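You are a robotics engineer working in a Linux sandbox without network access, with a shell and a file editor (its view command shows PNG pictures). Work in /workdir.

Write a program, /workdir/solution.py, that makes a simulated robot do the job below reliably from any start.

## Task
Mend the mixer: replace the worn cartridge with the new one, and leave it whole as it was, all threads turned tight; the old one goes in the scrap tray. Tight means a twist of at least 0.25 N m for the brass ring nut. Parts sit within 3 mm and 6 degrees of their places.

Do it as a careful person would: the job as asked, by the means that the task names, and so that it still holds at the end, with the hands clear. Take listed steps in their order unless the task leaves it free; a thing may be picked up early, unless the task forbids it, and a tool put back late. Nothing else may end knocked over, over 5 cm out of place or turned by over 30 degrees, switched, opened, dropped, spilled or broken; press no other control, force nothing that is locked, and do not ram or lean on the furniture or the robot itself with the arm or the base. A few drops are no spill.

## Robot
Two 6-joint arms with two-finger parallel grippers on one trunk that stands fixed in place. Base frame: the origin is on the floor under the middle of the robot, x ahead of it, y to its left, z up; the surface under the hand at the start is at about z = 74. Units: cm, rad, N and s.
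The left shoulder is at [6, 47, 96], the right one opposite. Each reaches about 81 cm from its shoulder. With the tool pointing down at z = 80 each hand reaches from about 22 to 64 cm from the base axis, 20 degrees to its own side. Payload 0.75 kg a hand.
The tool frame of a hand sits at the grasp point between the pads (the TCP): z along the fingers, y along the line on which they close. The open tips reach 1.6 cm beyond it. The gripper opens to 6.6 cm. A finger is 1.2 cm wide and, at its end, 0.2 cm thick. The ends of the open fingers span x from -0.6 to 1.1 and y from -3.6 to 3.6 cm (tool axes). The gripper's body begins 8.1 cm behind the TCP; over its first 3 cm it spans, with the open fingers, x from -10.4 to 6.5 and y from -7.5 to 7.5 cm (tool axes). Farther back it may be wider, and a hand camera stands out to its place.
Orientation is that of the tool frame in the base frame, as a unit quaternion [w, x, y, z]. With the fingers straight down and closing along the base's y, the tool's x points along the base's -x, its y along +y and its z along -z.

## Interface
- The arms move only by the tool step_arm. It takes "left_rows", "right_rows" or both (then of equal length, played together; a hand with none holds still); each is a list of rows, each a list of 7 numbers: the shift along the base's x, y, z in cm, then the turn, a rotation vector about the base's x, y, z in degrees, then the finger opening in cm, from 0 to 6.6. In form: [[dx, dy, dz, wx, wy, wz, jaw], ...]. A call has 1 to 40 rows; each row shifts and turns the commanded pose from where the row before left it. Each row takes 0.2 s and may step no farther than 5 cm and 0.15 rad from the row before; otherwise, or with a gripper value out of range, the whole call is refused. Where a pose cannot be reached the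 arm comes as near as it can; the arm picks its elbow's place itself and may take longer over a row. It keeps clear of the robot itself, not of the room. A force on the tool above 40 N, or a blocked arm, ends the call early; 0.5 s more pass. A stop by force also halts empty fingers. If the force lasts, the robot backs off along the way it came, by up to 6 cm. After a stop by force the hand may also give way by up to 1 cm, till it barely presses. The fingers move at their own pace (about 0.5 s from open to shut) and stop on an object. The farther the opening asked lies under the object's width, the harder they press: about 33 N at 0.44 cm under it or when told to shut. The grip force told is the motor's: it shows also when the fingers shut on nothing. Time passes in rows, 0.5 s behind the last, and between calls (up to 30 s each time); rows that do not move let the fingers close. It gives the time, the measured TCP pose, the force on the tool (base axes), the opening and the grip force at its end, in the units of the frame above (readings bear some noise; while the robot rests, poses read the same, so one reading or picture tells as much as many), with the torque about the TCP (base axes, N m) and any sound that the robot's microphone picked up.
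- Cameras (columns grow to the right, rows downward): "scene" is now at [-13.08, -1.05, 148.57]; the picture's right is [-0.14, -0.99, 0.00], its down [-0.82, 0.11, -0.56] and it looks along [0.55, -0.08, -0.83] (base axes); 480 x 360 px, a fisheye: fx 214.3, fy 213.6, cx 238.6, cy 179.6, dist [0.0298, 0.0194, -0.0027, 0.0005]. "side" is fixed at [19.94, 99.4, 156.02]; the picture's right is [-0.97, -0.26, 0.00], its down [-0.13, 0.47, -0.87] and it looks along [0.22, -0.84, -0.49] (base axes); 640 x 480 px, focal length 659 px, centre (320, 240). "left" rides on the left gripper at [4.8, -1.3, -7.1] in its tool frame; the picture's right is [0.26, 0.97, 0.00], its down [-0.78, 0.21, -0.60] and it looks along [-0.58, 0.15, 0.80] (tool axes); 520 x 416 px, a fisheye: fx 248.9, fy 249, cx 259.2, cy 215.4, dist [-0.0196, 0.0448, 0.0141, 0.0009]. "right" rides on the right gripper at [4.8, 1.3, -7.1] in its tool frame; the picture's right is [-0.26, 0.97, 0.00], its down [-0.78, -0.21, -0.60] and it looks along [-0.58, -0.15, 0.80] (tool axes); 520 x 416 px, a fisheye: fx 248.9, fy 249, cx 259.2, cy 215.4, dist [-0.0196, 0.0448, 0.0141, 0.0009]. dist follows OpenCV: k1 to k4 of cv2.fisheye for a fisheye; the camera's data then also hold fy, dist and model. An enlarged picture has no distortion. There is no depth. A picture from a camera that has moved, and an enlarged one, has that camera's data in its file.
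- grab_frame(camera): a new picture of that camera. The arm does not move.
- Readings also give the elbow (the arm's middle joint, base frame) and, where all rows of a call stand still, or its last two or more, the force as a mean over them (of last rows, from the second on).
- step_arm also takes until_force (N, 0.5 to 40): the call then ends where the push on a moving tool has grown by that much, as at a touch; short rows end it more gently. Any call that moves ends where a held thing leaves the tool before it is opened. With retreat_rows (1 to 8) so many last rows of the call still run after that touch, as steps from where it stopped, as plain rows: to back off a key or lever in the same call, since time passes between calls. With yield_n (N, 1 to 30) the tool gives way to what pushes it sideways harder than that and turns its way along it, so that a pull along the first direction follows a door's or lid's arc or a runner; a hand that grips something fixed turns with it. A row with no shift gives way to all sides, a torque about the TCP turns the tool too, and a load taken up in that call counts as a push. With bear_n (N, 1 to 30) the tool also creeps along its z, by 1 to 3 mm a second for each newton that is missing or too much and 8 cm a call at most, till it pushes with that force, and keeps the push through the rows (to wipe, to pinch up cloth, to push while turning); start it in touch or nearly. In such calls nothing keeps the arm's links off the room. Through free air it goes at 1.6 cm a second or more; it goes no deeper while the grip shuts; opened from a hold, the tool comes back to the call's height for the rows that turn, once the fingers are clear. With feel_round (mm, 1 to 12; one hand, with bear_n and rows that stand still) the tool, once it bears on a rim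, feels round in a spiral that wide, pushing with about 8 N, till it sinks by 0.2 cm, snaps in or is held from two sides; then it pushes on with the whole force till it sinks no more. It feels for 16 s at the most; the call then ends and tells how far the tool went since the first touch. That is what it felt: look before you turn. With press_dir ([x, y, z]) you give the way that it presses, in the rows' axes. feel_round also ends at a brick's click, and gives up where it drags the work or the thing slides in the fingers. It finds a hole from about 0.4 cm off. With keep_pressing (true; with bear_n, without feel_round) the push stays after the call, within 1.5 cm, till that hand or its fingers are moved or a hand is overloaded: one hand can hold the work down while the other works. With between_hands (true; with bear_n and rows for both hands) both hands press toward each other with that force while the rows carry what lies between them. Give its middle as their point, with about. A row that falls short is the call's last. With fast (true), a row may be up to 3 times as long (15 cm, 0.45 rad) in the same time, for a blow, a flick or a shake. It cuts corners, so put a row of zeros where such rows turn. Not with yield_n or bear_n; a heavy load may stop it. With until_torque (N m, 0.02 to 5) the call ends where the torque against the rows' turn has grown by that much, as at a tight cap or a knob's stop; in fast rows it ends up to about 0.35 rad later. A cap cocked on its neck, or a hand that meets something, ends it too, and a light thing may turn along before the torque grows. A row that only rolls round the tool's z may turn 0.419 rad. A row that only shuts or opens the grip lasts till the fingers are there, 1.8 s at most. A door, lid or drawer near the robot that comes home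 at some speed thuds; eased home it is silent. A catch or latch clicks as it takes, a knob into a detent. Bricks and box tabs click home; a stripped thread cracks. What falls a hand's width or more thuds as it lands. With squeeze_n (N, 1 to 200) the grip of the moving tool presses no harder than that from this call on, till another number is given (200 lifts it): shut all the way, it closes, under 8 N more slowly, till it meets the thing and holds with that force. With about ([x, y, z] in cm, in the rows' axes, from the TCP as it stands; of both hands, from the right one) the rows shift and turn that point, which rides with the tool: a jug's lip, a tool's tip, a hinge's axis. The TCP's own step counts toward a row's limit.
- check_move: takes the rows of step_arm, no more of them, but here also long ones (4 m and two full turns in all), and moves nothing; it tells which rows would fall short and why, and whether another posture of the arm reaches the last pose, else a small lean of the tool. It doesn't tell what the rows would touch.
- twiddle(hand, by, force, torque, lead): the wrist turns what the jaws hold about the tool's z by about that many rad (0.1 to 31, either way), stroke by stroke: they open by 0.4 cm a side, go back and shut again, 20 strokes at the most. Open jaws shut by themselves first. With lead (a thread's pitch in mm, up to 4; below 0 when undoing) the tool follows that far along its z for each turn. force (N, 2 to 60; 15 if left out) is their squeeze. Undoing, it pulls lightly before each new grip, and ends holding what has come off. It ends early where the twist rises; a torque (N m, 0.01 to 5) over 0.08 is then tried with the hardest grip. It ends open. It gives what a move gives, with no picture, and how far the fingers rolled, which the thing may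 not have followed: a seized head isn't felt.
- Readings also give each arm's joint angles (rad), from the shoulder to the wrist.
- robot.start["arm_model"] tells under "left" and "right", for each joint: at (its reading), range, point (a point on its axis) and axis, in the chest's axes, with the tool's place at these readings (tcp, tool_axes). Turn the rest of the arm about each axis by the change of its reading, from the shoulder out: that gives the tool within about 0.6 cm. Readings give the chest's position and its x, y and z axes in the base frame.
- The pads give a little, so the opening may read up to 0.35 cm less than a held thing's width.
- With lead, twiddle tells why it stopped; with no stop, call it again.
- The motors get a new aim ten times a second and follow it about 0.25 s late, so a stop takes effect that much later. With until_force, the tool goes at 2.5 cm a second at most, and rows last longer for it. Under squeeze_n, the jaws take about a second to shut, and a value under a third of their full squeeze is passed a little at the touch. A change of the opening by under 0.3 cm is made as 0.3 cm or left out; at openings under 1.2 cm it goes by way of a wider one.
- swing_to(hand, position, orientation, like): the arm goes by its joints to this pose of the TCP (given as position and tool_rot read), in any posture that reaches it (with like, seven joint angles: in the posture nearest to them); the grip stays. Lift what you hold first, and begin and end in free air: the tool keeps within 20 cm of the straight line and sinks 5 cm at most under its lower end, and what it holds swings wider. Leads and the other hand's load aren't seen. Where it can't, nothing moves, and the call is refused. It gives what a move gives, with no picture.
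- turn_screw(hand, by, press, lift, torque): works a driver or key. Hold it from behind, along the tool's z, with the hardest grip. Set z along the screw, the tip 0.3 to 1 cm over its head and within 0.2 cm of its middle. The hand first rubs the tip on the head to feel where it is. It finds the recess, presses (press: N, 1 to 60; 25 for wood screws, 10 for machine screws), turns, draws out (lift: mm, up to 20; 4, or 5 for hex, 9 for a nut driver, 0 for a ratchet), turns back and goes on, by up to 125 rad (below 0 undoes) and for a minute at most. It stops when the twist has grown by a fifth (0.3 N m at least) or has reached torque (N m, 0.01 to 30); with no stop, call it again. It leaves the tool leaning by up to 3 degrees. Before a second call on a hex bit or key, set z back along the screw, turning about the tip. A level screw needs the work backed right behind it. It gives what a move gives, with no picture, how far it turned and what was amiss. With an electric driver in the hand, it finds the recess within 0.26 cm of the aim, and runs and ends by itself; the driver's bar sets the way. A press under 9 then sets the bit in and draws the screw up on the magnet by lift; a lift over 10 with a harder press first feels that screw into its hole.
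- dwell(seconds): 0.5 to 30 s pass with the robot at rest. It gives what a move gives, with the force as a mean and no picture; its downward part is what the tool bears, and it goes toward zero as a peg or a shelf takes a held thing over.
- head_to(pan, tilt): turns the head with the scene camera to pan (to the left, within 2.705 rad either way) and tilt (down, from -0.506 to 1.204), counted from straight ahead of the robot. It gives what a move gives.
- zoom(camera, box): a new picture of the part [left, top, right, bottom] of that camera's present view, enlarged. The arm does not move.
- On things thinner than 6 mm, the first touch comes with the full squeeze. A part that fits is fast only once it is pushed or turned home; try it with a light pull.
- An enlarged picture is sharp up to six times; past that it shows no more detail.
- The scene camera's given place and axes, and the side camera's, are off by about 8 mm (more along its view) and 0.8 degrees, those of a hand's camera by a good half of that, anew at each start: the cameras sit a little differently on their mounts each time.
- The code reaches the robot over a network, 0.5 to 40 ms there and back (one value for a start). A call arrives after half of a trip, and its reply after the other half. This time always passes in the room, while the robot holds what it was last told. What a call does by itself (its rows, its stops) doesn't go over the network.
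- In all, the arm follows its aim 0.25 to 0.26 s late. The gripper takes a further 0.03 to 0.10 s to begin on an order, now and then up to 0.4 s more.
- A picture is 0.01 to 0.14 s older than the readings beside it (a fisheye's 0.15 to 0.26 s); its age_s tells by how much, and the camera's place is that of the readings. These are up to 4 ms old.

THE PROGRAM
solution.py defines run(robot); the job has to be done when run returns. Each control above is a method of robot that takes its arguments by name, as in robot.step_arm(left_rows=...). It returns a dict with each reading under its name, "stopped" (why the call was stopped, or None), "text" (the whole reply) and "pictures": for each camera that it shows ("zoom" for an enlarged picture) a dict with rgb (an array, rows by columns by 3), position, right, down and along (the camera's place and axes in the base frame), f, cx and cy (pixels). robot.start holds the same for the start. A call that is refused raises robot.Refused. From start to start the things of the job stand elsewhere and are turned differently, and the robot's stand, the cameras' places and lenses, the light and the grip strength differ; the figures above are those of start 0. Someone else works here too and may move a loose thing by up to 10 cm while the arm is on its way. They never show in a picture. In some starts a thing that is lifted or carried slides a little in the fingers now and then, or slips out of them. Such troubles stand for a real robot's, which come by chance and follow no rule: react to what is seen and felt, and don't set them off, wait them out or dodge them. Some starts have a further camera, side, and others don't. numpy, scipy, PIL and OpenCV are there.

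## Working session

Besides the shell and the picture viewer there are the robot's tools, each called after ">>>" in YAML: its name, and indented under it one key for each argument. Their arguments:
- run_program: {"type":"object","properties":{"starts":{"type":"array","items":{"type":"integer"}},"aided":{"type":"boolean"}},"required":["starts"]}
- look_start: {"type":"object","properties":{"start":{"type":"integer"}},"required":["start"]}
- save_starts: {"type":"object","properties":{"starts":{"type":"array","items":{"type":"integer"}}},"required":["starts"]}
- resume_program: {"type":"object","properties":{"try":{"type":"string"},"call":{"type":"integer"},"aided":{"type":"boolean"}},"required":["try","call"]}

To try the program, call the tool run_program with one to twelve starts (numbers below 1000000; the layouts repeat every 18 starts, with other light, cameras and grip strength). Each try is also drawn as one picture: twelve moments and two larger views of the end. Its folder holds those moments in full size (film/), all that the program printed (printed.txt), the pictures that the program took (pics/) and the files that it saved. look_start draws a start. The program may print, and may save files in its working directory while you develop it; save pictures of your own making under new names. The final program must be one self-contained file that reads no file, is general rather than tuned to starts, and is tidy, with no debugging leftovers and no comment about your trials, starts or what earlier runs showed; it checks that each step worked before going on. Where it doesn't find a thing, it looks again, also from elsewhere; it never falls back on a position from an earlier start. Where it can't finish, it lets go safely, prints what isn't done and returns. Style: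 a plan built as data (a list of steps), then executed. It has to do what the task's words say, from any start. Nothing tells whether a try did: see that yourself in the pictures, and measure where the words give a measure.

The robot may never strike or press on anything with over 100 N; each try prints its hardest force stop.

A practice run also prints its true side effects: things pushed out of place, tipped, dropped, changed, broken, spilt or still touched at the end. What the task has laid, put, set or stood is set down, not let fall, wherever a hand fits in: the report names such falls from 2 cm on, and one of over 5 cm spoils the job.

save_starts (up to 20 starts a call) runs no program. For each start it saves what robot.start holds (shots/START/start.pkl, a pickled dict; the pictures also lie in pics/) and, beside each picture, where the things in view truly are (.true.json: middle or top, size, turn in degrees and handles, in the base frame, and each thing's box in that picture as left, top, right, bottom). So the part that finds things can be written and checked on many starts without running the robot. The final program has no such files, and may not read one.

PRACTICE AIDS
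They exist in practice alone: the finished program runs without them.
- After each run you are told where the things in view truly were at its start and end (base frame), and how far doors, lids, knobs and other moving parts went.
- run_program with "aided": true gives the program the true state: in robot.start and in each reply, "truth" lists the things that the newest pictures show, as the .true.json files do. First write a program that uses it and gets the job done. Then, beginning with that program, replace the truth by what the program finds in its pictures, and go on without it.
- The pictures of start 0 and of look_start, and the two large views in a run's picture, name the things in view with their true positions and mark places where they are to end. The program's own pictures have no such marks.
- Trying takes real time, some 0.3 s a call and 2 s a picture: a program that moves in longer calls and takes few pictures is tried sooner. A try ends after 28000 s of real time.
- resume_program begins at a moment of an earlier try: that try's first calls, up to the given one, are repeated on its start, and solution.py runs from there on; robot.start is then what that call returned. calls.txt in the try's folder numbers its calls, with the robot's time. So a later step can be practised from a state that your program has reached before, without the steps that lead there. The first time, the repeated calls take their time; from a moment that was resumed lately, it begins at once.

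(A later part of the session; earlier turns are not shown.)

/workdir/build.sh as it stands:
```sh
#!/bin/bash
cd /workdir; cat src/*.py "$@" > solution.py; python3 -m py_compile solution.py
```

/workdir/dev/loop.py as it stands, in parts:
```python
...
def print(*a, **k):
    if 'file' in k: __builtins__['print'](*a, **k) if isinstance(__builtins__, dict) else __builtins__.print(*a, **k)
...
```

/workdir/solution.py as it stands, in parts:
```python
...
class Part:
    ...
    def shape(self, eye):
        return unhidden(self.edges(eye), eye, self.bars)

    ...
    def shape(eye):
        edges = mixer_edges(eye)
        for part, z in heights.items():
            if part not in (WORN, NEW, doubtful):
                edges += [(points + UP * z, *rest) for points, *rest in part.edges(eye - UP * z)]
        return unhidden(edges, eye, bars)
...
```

>>> run_program:
  starts: [269,270,271,272,273,274,275,276,277,278,279,280]
  aided: true

```text
start 269: the program ran to its end; ended at 945 s after 564 calls; force stops 0; side effects: none; picture: runs/060_start269/film.png
truly, at the start (base frame, cm): new cartridge middle [29.0, -8.5, 77.4], turned 59.0 degrees; dome cover middle [42.0, -12.0, 87.2], turned -125.0 degrees; mixer lever middle [44.6, -13.8, 91.4], turned -125.0 degrees; scrap tray top [43.9, 7.4, 74.4], turned 71.0 degrees; scrap tray middle [43.9, 7.4, 75.2], turned 71.0 degrees; fork grid middle [63.5, -40.5, 75.3], turned 0.0 degrees
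truly, at the end (base frame, cm): new cartridge middle [42.0, -12.0, 87.6], turned 55.0 degrees; dome cover middle [42.0, -12.0, 87.2], turned -125.0 degrees; mixer lever middle [44.7, -13.8, 91.4], turned -124.0 degrees; worn cartridge middle [44.4, 7.3, 77.8], turned -89.0 degrees; scrap tray top [43.9, 7.4, 74.4], turned 71.0 degrees
The mixer is mended.

start 270: the program ran to its end; ended at 933 s after 567 calls; force stops 0; side effects: none; picture: runs/060_start270/film.png
truly, at the start (base frame, cm): new cartridge middle [54.9, -2.7, 77.4], turned 103.0 degrees; dome cover middle [42.0, -17.0, 87.2], turned -125.0 degrees; mixer lever middle [44.6, -18.8, 91.4], turned -125.0 degrees; scrap tray top [35.1, -5.5, 74.4], turned -173.0 degrees; scrap tray middle [35.1, -5.5, 75.2], turned -173.0 degrees
truly, at the end (base frame, cm): new cartridge middle [42.0, -17.0, 87.6], turned 54.0 degrees; dome cover middle [42.0, -17.0, 87.2], turned -125.0 degrees; mixer lever middle [44.6, -18.8, 91.4], turned -125.0 degrees; worn cartridge middle [35.3, -5.1, 77.8], turned -119.0 degrees; scrap tray top [35.1, -5.5, 74.4], turned -173.0 degrees; ring burr middle [56.0, 59.5, 75.0], turned -90.0 degrees
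The mixer is mended.

start 271: the program ran to its end; ended at 1043 s after 613 calls; force stops 0; side effects: none; picture: runs/060_start271/film.png
truly, at the start (base frame, cm): new cartridge middle [39.6, 12.3, 77.4], turned 63.0 degrees; dome cover middle [37.0, -7.0, 87.2], turned -125.0 degrees; mixer lever middle [39.6, -8.8, 91.4], turned -125.0 degrees; scrap tray top [44.2, 25.9, 74.4], turned -67.0 degrees; scrap tray middle [44.2, 25.9, 75.2], turned -67.0 degrees
truly, at the end (base frame, cm): new cartridge middle [37.0, -6.9, 87.6], turned 56.0 degrees; brass ring nut middle [37.0, -7.0, 87.2], turned 34.0 degrees; dome cover middle [37.0, -7.0, 87.2], turned -123.0 degrees; mixer lever middle [39.6, -8.8, 91.4], turned -125.0 degrees; worn cartridge middle [44.0, 25.3, 77.8], turned -45.0 degrees; scrap tray top [44.2, 25.9, 74.4], turned -67.0 degrees; scrap tray middle [44.2, 25.9, 75.2], turned -67.0 degrees; fork grid middle [58.5, -48.0, 75.3], turned 0.0 degrees; fork grid middle [58.5, -35.5, 75.3], turned 0.0 degrees
The mixer is mended.

start 272: the program ran to its end; ended at 1198 s after 674 calls; force stops 0; side effects: none; picture: runs/060_start272/film.png
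truly, at the start (base frame, cm): new cartridge middle [37.5, 15.6, 77.4], turned 39.0 degrees; dome cover middle [42.0, -7.0, 87.2], turned -125.0 degrees; mixer lever middle [44.6, -8.8, 91.4], turned -125.0 degrees; scrap tray top [51.9, 14.5, 74.4], turned 75.0 degrees; scrap tray middle [51.9, 14.5, 75.2], turned 75.0 degrees
truly, at the end (base frame, cm): new cartridge middle [42.0, -7.0, 87.6], turned 55.0 degrees; brass ring nut middle [42.0, -7.0, 87.2], turned -51.0 degrees; dome cover middle [42.0, -7.0, 87.2], turned -126.0 degrees; mixer lever middle [44.6, -8.9, 91.4], turned -125.0 degrees; worn cartridge middle [51.9, 14.3, 77.8], turned -46.0 degrees; scrap tray top [51.9, 14.5, 74.4], turned 75.0 degrees
The mixer is mended.

start 273: the program ran to its end; ended at 1043 s after 616 calls; force stops 0; side effects: none; picture: runs/060_start273/film.png
truly, at the start (base frame, cm): new cartridge middle [39.1, 6.5, 77.4], turned -81.0 degrees; dome cover middle [47.0, -12.0, 87.2], turned -125.0 degrees; mixer lever middle [49.6, -13.8, 91.4], turned -125.0 degrees; scrap tray top [55.6, 17.9, 74.4], turned 94.0 degrees; scrap tray middle [55.6, 17.9, 75.2], turned 94.0 degrees
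truly, at the end (base frame, cm): new cartridge middle [47.0, -12.0, 87.6], turned -126.0 degrees; brass ring nut middle [47.0, -12.0, 87.2], turned -34.0 degrees; dome cover middle [47.0, -12.0, 87.2], turned -113.0 degrees; mixer lever middle [49.6, -13.9, 91.4], turned -126.0 degrees; worn cartridge middle [56.1, 17.3, 77.8], turned 0.0 degrees; scrap tray top [55.6, 17.9, 74.4], turned 94.0 degrees
The mixer is mended.

start 274: the program ran to its end; ended at 950 s after 566 calls; force stops 0; side effects: none; picture: runs/060_start274/film.png
truly, at the start (base frame, cm): new cartridge middle [33.8, 0.1, 77.4], turned -139.0 degrees; dome cover middle [42.0, -12.0, 87.2], turned -125.0 degrees; mixer lever middle [44.6, -13.8, 91.4], turned -125.0 degrees; scrap tray top [48.0, 7.8, 74.4], turned -122.0 degrees; scrap tray middle [48.0, 7.8, 75.2], turned -122.0 degrees
truly, at the end (base frame, cm): new cartridge middle [42.0, -11.9, 87.6], turned -125.0 degrees; brass ring nut middle [42.0, -12.0, 87.2], turned 60.0 degrees; dome cover middle [42.0, -12.0, 87.2], turned -124.0 degrees; mixer lever middle [44.6, -13.8, 91.4], turned -124.0 degrees; worn cartridge middle [48.0, 7.9, 77.8], turned 136.0 degrees; scrap tray top [48.1, 7.8, 74.4], turned -122.0 degrees
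The mixer is mended.

start 275: the program ran to its end; ended at 1014 s after 611 calls; force stops 0; side effects: none; picture: runs/060_start275/film.png
truly, at the start (base frame, cm): new cartridge middle [32.0, 11.2, 77.4], turned -74.0 degrees; dome cover middle [37.0, -7.0, 87.2], turned -125.0 degrees; mixer lever middle [39.6, -8.8, 91.4], turned -125.0 degrees; scrap tray top [45.5, 16.5, 74.4], turned 46.0 degrees; scrap tray middle [45.5, 16.5, 75.2], turned 46.0 degrees
truly, at the end (base frame, cm): new cartridge middle [37.0, -7.0, 87.6], turned -125.0 degrees; brass ring nut middle [37.0, -7.0, 87.2], turned 46.0 degrees; dome cover middle [37.0, -7.0, 87.2], turned -125.0 degrees; mixer lever middle [39.6, -8.9, 91.4], turned -126.0 degrees; worn cartridge middle [45.3, 16.2, 77.8], turned -45.0 degrees; scrap tray top [45.5, 16.5, 74.4], turned 46.0 degrees; fork grid middle [58.5, -48.0, 75.3], turned 0.0 degrees; fork grid middle [58.5, -35.5, 75.3], turned 0.0 degrees; dome nut middle [51.0, 62.0, 75.0], turned 90.0 degrees
The mixer is mended.

start 276: the program ran to its end; ended at 1006 s after 596 calls; force stops 0; side effects: none; picture: runs/060_start276/film.png
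truly, at the start (base frame, cm): new cartridge middle [56.8, -3.6, 77.4], turned 146.0 degrees; dome cover middle [47.0, -22.0, 87.2], turned -125.0 degrees; mixer lever middle [49.6, -23.8, 91.4], turned -125.0 degrees; scrap tray top [45.5, 9.1, 74.4], turned -83.0 degrees; scrap tray middle [45.5, 9.1, 75.2], turned -83.0 degrees
truly, at the end (base frame, cm): new cartridge middle [47.0, -22.0, 87.6], turned 55.0 degrees; brass ring nut middle [47.0, -22.0, 87.2], turned -55.0 degrees; dome cover middle [47.0, -22.0, 87.2], turned -123.0 degrees; mixer lever middle [49.6, -23.8, 91.4], turned -125.0 degrees; worn cartridge middle [45.1, 9.2, 77.8], turned -89.0 degrees; scrap tray top [45.5, 9.1, 74.4], turned -83.0 degrees
The mixer is mended.

start 277: the program ran to its end; ended at 905 s after 541 calls; force stops 0; side effects: none; picture: runs/060_start277/film.png
truly, at the start (base frame, cm): new cartridge middle [28.6, -12.2, 77.4], turned -22.0 degrees; dome cover middle [42.0, -17.0, 87.2], turned -125.0 degrees; mixer lever middle [44.6, -18.8, 91.4], turned -125.0 degrees; scrap tray top [33.5, -1.4, 74.4], turned 113.0 degrees; scrap tray middle [33.5, -1.4, 75.2], turned 113.0 degrees; fork grid middle [63.5, -45.5, 75.3], turned 0.0 degrees; tap leaflet middle [61.6, 16.5, 87.3], turned -91.0 degrees
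truly, at the end (base frame, cm): new cartridge middle [42.0, -17.0, 87.6], turned -125.0 degrees; dome cover middle [42.0, -17.0, 87.2], turned -127.0 degrees; mixer lever middle [44.6, -18.9, 91.4], turned -125.0 degrees; worn cartridge middle [33.9, -1.5, 77.8], turned -104.0 degrees; scrap tray top [33.5, -1.4, 74.4], turned 113.0 degrees; ring burr middle [56.0, 59.5, 75.0], turned -90.0 degrees
The mixer is mended.

start 278: the program ran to its end; ended at 1008 s after 604 calls; force stops 0; side effects: none; picture: runs/060_start278/film.png
truly, at the start (base frame, cm): new cartridge middle [52.0, 5.7, 77.4], turned -135.0 degrees; dome cover middle [42.0, -12.0, 87.2], turned -125.0 degrees; mixer lever middle [44.6, -13.8, 91.4], turned -125.0 degrees; scrap tray top [39.8, 26.1, 74.4], turned -90.0 degrees; scrap tray middle [39.8, 26.1, 75.2], turned -90.0 degrees
truly, at the end (base frame, cm): new cartridge middle [42.0, -12.0, 87.6], turned -125.0 degrees; brass ring nut middle [42.0, -12.0, 87.2], turned -33.0 degrees; dome cover middle [42.0, -12.0, 87.2], turned -125.0 degrees; mixer lever middle [44.6, -13.8, 91.4], turned -125.0 degrees; worn cartridge middle [39.8, 26.2, 77.8], turned -75.0 degrees; scrap tray top [39.8, 26.1, 74.4], turned -90.0 degrees; scrap tray middle [39.8, 26.1, 75.2], turned -90.0 degrees
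The mixer is mended.

start 279: the program ran to its end; ended at 1032 s after 600 calls; force stops 0; side effects: none; picture: runs/060_start279/film.png
truly, at the start (base frame, cm): new cartridge middle [47.6, -2.9, 77.4], turned 107.0 degrees; dome cover middle [47.0, -17.0, 87.2], turned -125.0 degrees; mixer lever middle [49.6, -18.8, 91.4], turned -125.0 degrees; scrap tray top [51.5, 9.3, 74.4], turned -88.0 degrees; scrap tray middle [51.5, 9.3, 75.2], turned -88.0 degrees
truly, at the end (base frame, cm): new cartridge middle [47.0, -16.9, 87.6], turned 55.0 degrees; dome cover middle [47.0, -17.0, 87.2], turned -124.0 degrees; mixer lever middle [49.6, -18.8, 91.4], turned -125.0 degrees; worn cartridge middle [51.5, 9.2, 77.8], turned -75.0 degrees; scrap tray top [51.5, 9.3, 74.4], turned -88.0 degrees
The mixer is mended.

start 280: the program ran to its end; ended at 949 s after 584 calls; force stops 0; side effects: none; picture: runs/060_start280/film.png
truly, at the start (base frame, cm): new cartridge middle [30.4, -2.9, 77.4], turned -35.0 degrees; dome cover middle [42.0, -7.0, 87.2], turned -125.0 degrees; mixer lever middle [44.6, -8.8, 91.4], turned -125.0 degrees; scrap tray top [33.8, 15.6, 74.4], turned 158.0 degrees; scrap tray middle [33.8, 15.6, 75.2], turned 158.0 degrees; fork grid middle [63.5, -35.5, 75.3], turned 0.0 degrees
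truly, at the end (base frame, cm): new cartridge middle [42.0, -7.0, 87.6], turned -125.0 degrees; brass ring nut middle [42.0, -7.0, 87.2], turned -131.0 degrees; dome cover middle [42.0, -7.0, 87.2], turned -23.0 degrees; mixer lever middle [44.6, -8.9, 91.4], turned -125.0 degrees; worn cartridge middle [33.9, 15.4, 77.8], turned -16.0 degrees; scrap tray top [33.8, 15.6, 74.4], turned 158.0 degrees; scrap tray middle [33.8, 15.6, 75.2], turned 158.0 degrees
The mixer is mended.
```

```bash
cd /workdir && ./build.sh && wc -l solution.py && python3 -c "import ast;ast.parse(open('solution.py').read());print('ok')" && grep -n -i -E "truth|pickle|open\(|imwrite|np\.save|RESUME|debug|TODO|log\.txt|\.pkl" solution.py | head -20; sed -n 1,80p solution.py
```

```text
2192 solution.py
ok
"""Mend the mixer: take it apart, scrap the worn cartridge, put the new one in and build it up again.

The things are found by fitting their outlines to the pictures. PLAN, at the end, lists the steps.
Lengths are in cm, poses are 4 x 4 matrices in the base frame.
"""
import heapq
from dataclasses import dataclass, replace
from functools import lru_cache, partial
from itertools import product

import cv2
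import numpy as np
from scipy.spatial.transform import Rotation

inv, norm = np.linalg.inv, np.linalg.norm
UP = np.array([0.0, 0.0, 1.0])
RNG = np.random.default_rng(0)


class Trouble(Exception):
    """A step did not work."""


# ---------------------------------------------------------------- geometry

def unit(v):
    return v / (norm(v, axis=-1, keepdims=True) + 1e-12)


def frame(rot=np.eye(3), at=(0, 0, 0)):
    pose = np.eye(4)
    pose[:3, :3], pose[:3, 3] = rot, at
    return pose


def turn(vector):
    return Rotation.from_rotvec(vector).as_matrix()


def turn_of(rot):
    return Rotation.from_matrix(rot).as_rotvec()


def twist(step):
    return frame(turn(step[3:]), step[:3])


def untwist(pose):
    return np.r_[pose[:3, 3], turn_of(pose[:3, :3])]


def shift(x=0.0, y=0.0, z=0.0):
    return frame(at=(x, y, z))


def spin(degrees):
    return frame(turn(UP * np.radians(degrees)))


def apply(pose, points):
    return np.asarray(points, float) @ pose[:3, :3].T + pose[:3, 3]


def adjoint(pose):
    rot, both = pose[:3, :3], np.zeros((6, 6))
    both[:3, :3] = both[3:, 3:] = rot
    both[:3, 3:] = np.cross(pose[:3, 3], rot.T).T
    return both


def spread(cm, degrees):
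    """Covariance of a pose from its deviations along and about three axes."""
    return np.diag(np.r_[np.ones(3) * cm, np.radians(np.ones(3) * degrees)] ** 2)


def carry(cov, pose):
    return adjoint(pose) @ cov @ adjoint(pose).T


def squared_up(axes):
```

```bash
cd /workdir && cat build.sh && ls src dev
```

```text
#!/bin/bash
cd /workdir; cat src/*.py "$@" > solution.py; python3 -m py_compile solution.py
dev:
G.json
G2.json
aid.py
b2.py
b3.py
b4.py
ba.py
ba1.py
ba_m.py
ba_m2.py
bias.py
borders.pkl
cal1.py
cal2.py
cal3.py
ck.py
ctx.py
drop.py
dry.py
dry2.sh
dryfall.py
drymove.py
e1.py
e2.py
e3.py
e4.py
e5.py
e6.py
e7.py
e8.py
ed.py
fing1.py
fing2.py
fing3.py
fr1.py
fr2.py
geo1.py
geo2.py
h1.py
hand.py
holds.py
inject.py
ins.py
kin.py
lg.py
lib0.py
lie.py
loop.py
loop.sh
lt.sh
margins.py
moves.py
off.py
ortho.py
plot.py
plotrec.py
pushes.py
r.sh
rb.py
s.sh
s1.py
shares.py
slides.py
track.py
under.py
vis0.py
wrap.py
x0.py

src:
a_math.py
b_vision.py
c_shapes.py
cc_find.py
d_arm.py
e_bench.py
f_job.py
```

>>> run_program:
  starts: [312,313,314,315,316,317,318,319,320,321,322,323]
  aided: false

```text
start 312: the program ran to its end; ended at 901 s after 597 calls; force stops 0; side effects: none; picture: runs/061_start312/film.png
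truly, at the start (base frame, cm): new cartridge middle [56.8, -3.6, 77.4], turned 146.0 degrees; dome cover middle [47.0, -22.0, 87.2], turned -125.0 degrees; mixer lever middle [49.6, -23.8, 91.4], turned -125.0 degrees; scrap tray top [45.5, 9.1, 74.4], turned -83.0 degrees; scrap tray middle [45.5, 9.1, 75.2], turned -83.0 degrees
truly, at the end (base frame, cm): new cartridge middle [47.0, -22.0, 87.6], turned 55.0 degrees; brass ring nut middle [47.0, -22.0, 87.2], turned -38.0 degrees; dome cover middle [47.0, -22.0, 87.2], turned -124.0 degrees; mixer lever middle [49.6, -23.8, 91.4], turned -125.0 degrees; worn cartridge middle [45.5, 9.0, 77.8], turned -89.0 degrees; scrap tray top [45.5, 9.1, 74.4], turned -83.0 degrees
The mixer is mended.

start 313: the program ran to its end; ended at 745 s after 483 calls; force stops 0; side effects: none; picture: runs/061_start313/film.png
truly, at the start (base frame, cm): new cartridge middle [28.6, -12.2, 77.4], turned -22.0 degrees; dome cover middle [42.0, -17.0, 87.2], turned -125.0 degrees; mixer lever middle [44.6, -18.8, 91.4], turned -125.0 degrees; scrap tray top [33.5, -1.4, 74.4], turned 113.0 degrees; dome nut middle [56.0, 52.0, 75.0], turned 90.0 degrees; ring burr middle [56.0, 59.5, 75.0], turned -90.0 degrees; burr shaft middle [55.5, 68.0, 79.8], turned -90.0 degrees
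truly, at the end (base frame, cm): new cartridge middle [42.0, -17.0, 87.6], turned -125.0 degrees; dome cover middle [42.0, -17.0, 87.2], turned -123.0 degrees; mixer lever middle [44.6, -18.8, 91.4], turned -125.0 degrees; worn cartridge middle [33.6, -1.4, 77.8], turned -104.0 degrees; scrap tray top [33.5, -1.4, 74.4], turned 113.0 degrees
The mixer is mended.

start 314: the program ran to its end; ended at 1072 s after 671 calls; force stops 0; side effects: none; picture: runs/061_start314/film.png
truly, at the start (base frame, cm): new cartridge middle [52.0, 5.8, 77.4], turned -135.0 degrees; dome cover middle [42.0, -12.0, 87.2], turned -125.0 degrees; mixer lever middle [44.6, -13.8, 91.4], turned -125.0 degrees; scrap tray top [39.8, 26.1, 74.4], turned -90.0 degrees; scrap tray middle [39.8, 26.1, 75.2], turned -90.0 degrees; tap leaflet middle [68.6, 19.1, 87.3], turned -92.0 degrees
truly, at the end (base frame, cm): new cartridge middle [42.0, -12.0, 87.6], turned -126.0 degrees; dome cover middle [42.0, -12.0, 87.2], turned -126.0 degrees; mixer lever middle [44.6, -13.9, 91.4], turned -126.0 degrees; worn cartridge middle [39.7, 25.8, 77.8], turned -75.0 degrees; scrap tray top [39.8, 26.1, 74.4], turned -90.0 degrees; scrap tray middle [39.8, 26.1, 75.2], turned -90.0 degrees
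press the lever on: the right hand cannot get at the lever
The mixer is mended.

start 315: the program ran to its end; ended at 943 s after 598 calls; force stops 0; side effects: none; picture: runs/061_start315/film.png
truly, at the start (base frame, cm): new cartridge middle [47.6, -2.9, 77.4], turned 107.0 degrees; dome cover middle [47.0, -17.0, 87.2], turned -125.0 degrees; mixer lever middle [49.6, -18.8, 91.4], turned -125.0 degrees; scrap tray top [51.5, 9.3, 74.4], turned -88.0 degrees; scrap tray middle [51.5, 9.3, 75.2], turned -88.0 degrees
truly, at the end (base frame, cm): new cartridge middle [47.0, -16.9, 87.6], turned 55.0 degrees; brass ring nut middle [47.0, -17.0, 87.2], turned -37.0 degrees; dome cover middle [47.0, -17.0, 87.2], turned -123.0 degrees; mixer lever middle [49.6, -18.9, 91.4], turned -126.0 degrees; worn cartridge middle [50.5, 10.2, 77.8], turned -75.0 degrees; scrap tray top [51.5, 9.3, 74.4], turned -88.0 degrees
The mixer is mended.

start 316: the program ran to its end; ended at 1083 s after 649 calls; force stops 0; side effects: none; picture: runs/061_start316/film.png
truly, at the start (base frame, cm): new cartridge middle [30.4, -2.9, 77.4], turned -35.0 degrees; dome cover middle [42.0, -7.0, 87.2], turned -125.0 degrees; mixer lever middle [44.6, -8.8, 91.4], turned -125.0 degrees; scrap tray top [33.8, 15.6, 74.4], turned 158.0 degrees; scrap tray middle [33.8, 15.6, 75.2], turned 158.0 degrees
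truly, at the end (base frame, cm): new cartridge middle [42.0, -7.0, 87.6], turned -124.0 degrees; dome cover middle [42.0, -7.0, 87.2], turned -119.0 degrees; mixer lever middle [44.7, -8.8, 91.4], turned -124.0 degrees; worn cartridge middle [34.3, 15.3, 77.8], turned -29.0 degrees; scrap tray top [33.8, 15.6, 74.4], turned 158.0 degrees; scrap tray middle [33.8, 15.6, 75.2], turned 158.0 degrees
The mixer is mended.

start 317: the program ran to its end; ended at 875 s after 554 calls; force stops 0; side effects: none; picture: runs/061_start317/film.png
truly, at the start (base frame, cm): new cartridge middle [27.2, 0.8, 77.4], turned -165.0 degrees; dome cover middle [37.0, -12.0, 87.2], turned -125.0 degrees; mixer lever middle [39.6, -13.8, 91.4], turned -125.0 degrees; scrap tray top [38.4, 26.7, 74.4], turned -80.0 degrees; scrap tray middle [38.4, 26.7, 75.2], turned -80.0 degrees; tap leaflet middle [61.6, 10.3, 87.3], turned -75.0 degrees
truly, at the end (base frame, cm): new cartridge middle [37.0, -12.0, 87.6], turned -125.0 degrees; dome cover middle [37.0, -12.0, 87.2], turned -124.0 degrees; mixer lever middle [39.6, -13.9, 91.4], turned -126.0 degrees; worn cartridge middle [38.5, 27.2, 77.8], turned -150.0 degrees; scrap tray top [38.4, 26.7, 74.4], turned -80.0 degrees; scrap tray middle [38.4, 26.7, 75.2], turned -80.0 degrees; dome nut middle [51.0, 57.0, 75.0], turned 90.0 degrees; ring burr middle [51.0, 64.5, 75.0], turned -90.0 degrees
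The mixer is mended.

start 318: the program ran to its end; ended at 878 s after 554 calls; force stops 0; side effects: none; picture: runs/061_start318/film.png
truly, at the start (base frame, cm): new cartridge middle [49.9, -7.1, 77.4], turned 0.0 degrees; dome cover middle [42.0, -22.0, 87.2], turned -125.0 degrees; mixer lever middle [44.6, -23.8, 91.4], turned -125.0 degrees; scrap tray top [35.3, 11.3, 74.4], turned -78.0 degrees; scrap tray middle [35.3, 11.3, 75.2], turned -78.0 degrees
truly, at the end (base frame, cm): new cartridge middle [42.0, -22.0, 87.6], turned -124.0 degrees; dome cover middle [42.0, -22.0, 87.2], turned -124.0 degrees; mixer lever middle [44.6, -23.8, 91.4], turned -124.0 degrees; worn cartridge middle [35.3, 11.2, 77.8], turned -75.0 degrees; scrap tray top [35.3, 11.3, 74.4], turned -78.0 degrees; dome nut middle [56.0, 47.0, 75.0], turned 90.0 degrees
The mixer is mended.

start 319: the program ran to its end; ended at 1049 s after 644 calls; force stops 0; side effects: none; picture: runs/061_start319/film.png
truly, at the start (base frame, cm): new cartridge middle [34.7, 1.6, 77.4], turned -159.0 degrees; dome cover middle [42.0, -12.0, 87.2], turned -125.0 degrees; mixer lever middle [44.6, -13.8, 91.4], turned -125.0 degrees; scrap tray top [32.7, 18.7, 74.4], turned -94.0 degrees; scrap tray middle [32.7, 18.7, 75.2], turned -94.0 degrees; fork grid middle [63.5, -40.5, 75.3], turned 0.0 degrees
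truly, at the end (base frame, cm): new cartridge middle [42.0, -12.0, 87.6], turned -125.0 degrees; brass ring nut middle [42.0, -12.0, 87.2], turned 45.0 degrees; dome cover middle [42.0, -12.0, 87.2], turned -126.0 degrees; mixer lever middle [44.6, -13.9, 91.4], turned -126.0 degrees; worn cartridge middle [32.8, 19.0, 77.8], turned -45.0 degrees; scrap tray top [32.7, 18.7, 74.4], turned -94.0 degrees; scrap tray middle [32.7, 18.7, 75.2], turned -94.0 degrees; dome nut middle [56.0, 57.0, 75.0], turned 90.0 degrees
The mixer is mended.

start 320: the program ran to its end; ended at 756 s after 514 calls; force stops 0; side effects: none; picture: runs/061_start320/film.png
truly, at the start (base frame, cm): new cartridge middle [35.8, -7.9, 77.4], turned 76.0 degrees; dome cover middle [42.0, -22.0, 87.2], turned -125.0 degrees; mixer lever middle [44.6, -23.8, 91.4], turned -125.0 degrees; scrap tray top [34.2, 3.1, 74.4], turned 106.0 degrees; dome nut middle [56.0, 47.0, 75.0], turned 90.0 degrees; ring burr middle [56.0, 54.5, 75.0], turned -90.0 degrees; burr shaft middle [55.5, 63.0, 79.8], turned -90.0 degrees; setting wheel middle [64.5, 47.0, 74.4], turned -90.0 degrees; crank knob middle [73.5, 48.5, 76.1], turned 90.0 degrees
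truly, at the end (base frame, cm): new cartridge middle [42.0, -22.0, 87.6], turned 55.0 degrees; dome cover middle [42.0, -22.0, 87.2], turned -124.0 degrees; mixer lever middle [44.6, -23.8, 91.4], turned -125.0 degrees; worn cartridge middle [34.4, 3.6, 77.8], turned -90.0 degrees; scrap tray top [34.2, 3.1, 74.4], turned 106.0 degrees
The mixer is mended.

start 321: the program ran to its end; ended at 1024 s after 648 calls; force stops 0; side effects: none; picture: runs/061_start321/film.png
truly, at the start (base frame, cm): new cartridge middle [47.9, 7.1, 77.4], turned -83.0 degrees; dome cover middle [47.0, -17.0, 87.2], turned -125.0 degrees; mixer lever middle [49.6, -18.8, 91.4], turned -125.0 degrees; scrap tray top [51.9, 19.5, 74.4], turned 119.0 degrees; scrap tray middle [51.9, 19.5, 75.2], turned 119.0 degrees
truly, at the end (base frame, cm): new cartridge middle [47.0, -17.0, 87.6], turned -126.0 degrees; dome cover middle [47.0, -17.0, 87.2], turned -127.0 degrees; mixer lever middle [49.6, -18.8, 91.4], turned -125.0 degrees; worn cartridge middle [52.2, 19.0, 77.8], turned -60.0 degrees; scrap tray top [51.9, 19.5, 74.4], turned 119.0 degrees
The mixer is mended.

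start 322: the program ran to its end; ended at 1009 s after 625 calls; force stops 0; side effects: none; picture: runs/061_start322/film.png
truly, at the start (base frame, cm): new cartridge middle [52.3, -4.3, 77.4], turned 48.0 degrees; dome cover middle [47.0, -17.0, 87.2], turned -125.0 degrees; mixer lever middle [49.6, -18.8, 91.4], turned -125.0 degrees; scrap tray top [52.3, 10.7, 74.4], turned -129.0 degrees; scrap tray middle [52.3, 10.7, 75.2], turned -129.0 degrees
truly, at the end (base frame, cm): new cartridge middle [47.0, -17.0, 87.6], turned 55.0 degrees; brass ring nut middle [47.0, -17.0, 87.2], turned 38.0 degrees; dome cover middle [47.0, -17.0, 87.2], turned -121.0 degrees; mixer lever middle [49.6, -18.9, 91.4], turned -126.0 degrees; worn cartridge middle [51.6, 11.1, 77.8], turned -89.0 degrees; scrap tray top [52.3, 10.7, 74.4], turned -129.0 degrees
The mixer is mended.

start 323: the program ran to its end; ended at 1066 s after 645 calls; force stops 0; side effects: none; picture: runs/061_start323/film.png
truly, at the start (base frame, cm): new cartridge middle [29.0, -8.5, 77.4], turned 59.0 degrees; dome cover middle [42.0, -12.0, 87.2], turned -125.0 degrees; mixer lever middle [44.6, -13.8, 91.4], turned -125.0 degrees; scrap tray top [43.9, 7.4, 74.4], turned 71.0 degrees; scrap tray middle [43.9, 7.4, 75.2], turned 71.0 degrees
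truly, at the end (base frame, cm): new cartridge middle [42.0, -12.0, 87.6], turned 54.0 degrees; brass ring nut middle [42.0, -12.0, 87.2], turned 47.0 degrees; dome cover middle [42.0, -12.0, 87.2], turned -127.0 degrees; mixer lever middle [44.6, -13.9, 91.4], turned -125.0 degrees; worn cartridge middle [43.8, 7.6, 77.8], turned -86.0 degrees; scrap tray top [43.9, 7.4, 74.4], turned 71.0 degrees
The mixer is mended.
```

```bash
cd /workdir; cp solution.py /tmp/solution_clean_v2.py; for d in runs/061_*; do echo "== $d"; cat $d/printed.txt; done; ls runs/061_start314; sed -n 1,12p runs/061_start314/calls.txt | cut -c1-400; grep -l -i -E "thud|crack" runs/061_*/calls.txt
```

```text
== runs/061_start312
The mixer is mended.
== runs/061_start313
The mixer is mended.
== runs/061_start314
press the lever on: the right hand cannot get at the lever
The mixer is mended.
== runs/061_start315
The mixer is mended.
== runs/061_start316
The mixer is mended.
== runs/061_start317
The mixer is mended.
== runs/061_start318
The mixer is mended.
== runs/061_start319
The mixer is mended.
== runs/061_start320
The mixer is mended.
== runs/061_start321
The mixer is mended.
== runs/061_start322
The mixer is mended.
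== runs/061_start323
The mixer is mended.
calls.txt
film
film.png
pics
printed.txt
solution.py
1 3.5 s step_arm
2 6.5 s step_arm
3 7.7 s head_to
4 8.8 s dwell
5 8.8 s grab_frame
6 8.8 s zoom
7 8.9 s zoom
8 12.1 s zoom
9 12.8 s zoom
10 13.0 s zoom
11 13.1 s zoom
12 13.5 s zoom
```

View /workdir/runs/061_start314/film.png

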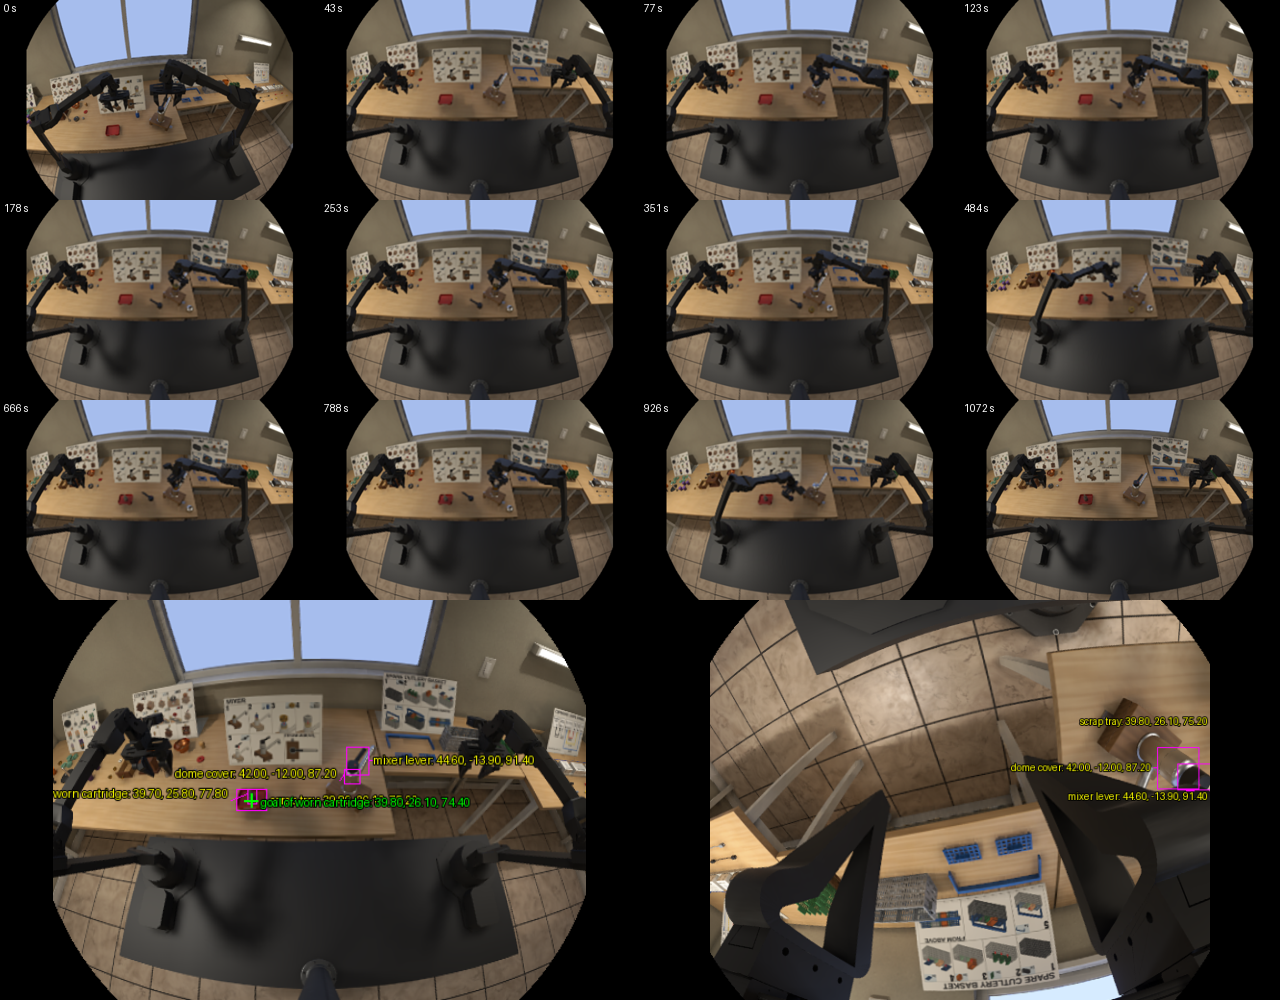

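```bash
cd /workdir && ls runs/061_start314/film; grep -n -i -E "TIGHT|def screw|def tighten" solution.py; python3 - <<'E'
import cv2,glob,numpy as np
fs=sorted(glob.glob('runs/061_start314/film/*scene*.png')) or sorted(glob.glob('runs/061_start314/film/*.png'))
print(len(fs))
ims=[]
for f in fs[:12]:
    im=cv2.imread(f); h,w=im.shape[:2]
    c=im[int(h*.3):int(h*.65),int(w*.33):int(w*.68)]
    c=cv2.resize(c,(420,315),interpolation=cv2.INTER_CUBIC)
    cv2.putText(c,f.split('/')[-1],(4,14),0,.45,(0,255,255),1)
    ims.append(c)
while len(ims)%4: ims.append(np.zeros_like(ims[0]))
cv2.imwrite('/tmp/m314.png',np.vstack([np.hstack(ims[i:i+4]) for i in range(0,len(ims),4)]))
E
sed -n '/^def screw/,/^def [a-z_]*(/p' solution.py | head -90; sed -n '/^PLAN/,$p' solution.py
```

```text
00_0s.png
01_43s.png
02_77s.png
03_123s.png
04_178s.png
05_253s.png
06_351s.png
07_484s.png
08_666s.png
09_788s.png
10_926s.png
11_1072s.png
1274:TIGHTEST = 0.3          # cm between a hand and the things round it
1436:            free = room > TIGHTEST
1438:        merit = np.interp(room, (TIGHTEST, 0.9, 2.3), (-4, 1.35, 3.45), left=-np.inf)
1538:TIGHT = 0.55            # N m as read; the reading holds some friction
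1991:    def screw_home(self):
1999:                if self.tighten():
2005:        raise Trouble("the ring nut does not come tight")
2007:    def tighten(self):
2011:            if arm.twist > TIGHT:
12
PLAN = [
    ("find the mixer", Job.survey),
    ("find the new cartridge", Job.locate, NEW),
    ("find the scrap tray", Job.locate, TRAY),
    ("calibrate the hands", Job.calibrate),
    ("take the lever off", Job.take_off, LEVER),
    ("take the dome cover off", Job.take_off, DOME),
    ("take the ring nut off", Job.take_off, NUT),
    ("put the worn cartridge in the scrap tray", Job.scrap, WORN),
    ("put the new cartridge in", Job.put_on, NEW),
    ("screw the ring nut on", Job.put_on, NUT),
    ("press the dome cover on", Job.put_on, DOME),
    ("press the lever on", Job.put_on, LEVER),
    ("take the hands away", Job.withdraw),
]
TRIES = 6


def attempt(job, name, step, *things):
    troubles = Trouble, job.robot.Refused, ValueError
    for _ in range(TRIES):
        try:
            step(job, *things)
            return True
        except troubles as trouble:
            print("%s: %s" % (name, trouble))
        try:
            job.recover()
        except troubles as trouble:
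            print("backing off: %s" % trouble)
    return False


def run(robot):
    job = Job(robot)
    for done, step in enumerate(PLAN):
        if not attempt(job, *step):
            attempt(job, *PLAN[-1])
            print("Not done:", "; ".join(name for name, *_ in PLAN[done:-1] or PLAN[-1:]))
            return
    print("The mixer is mended.")
```

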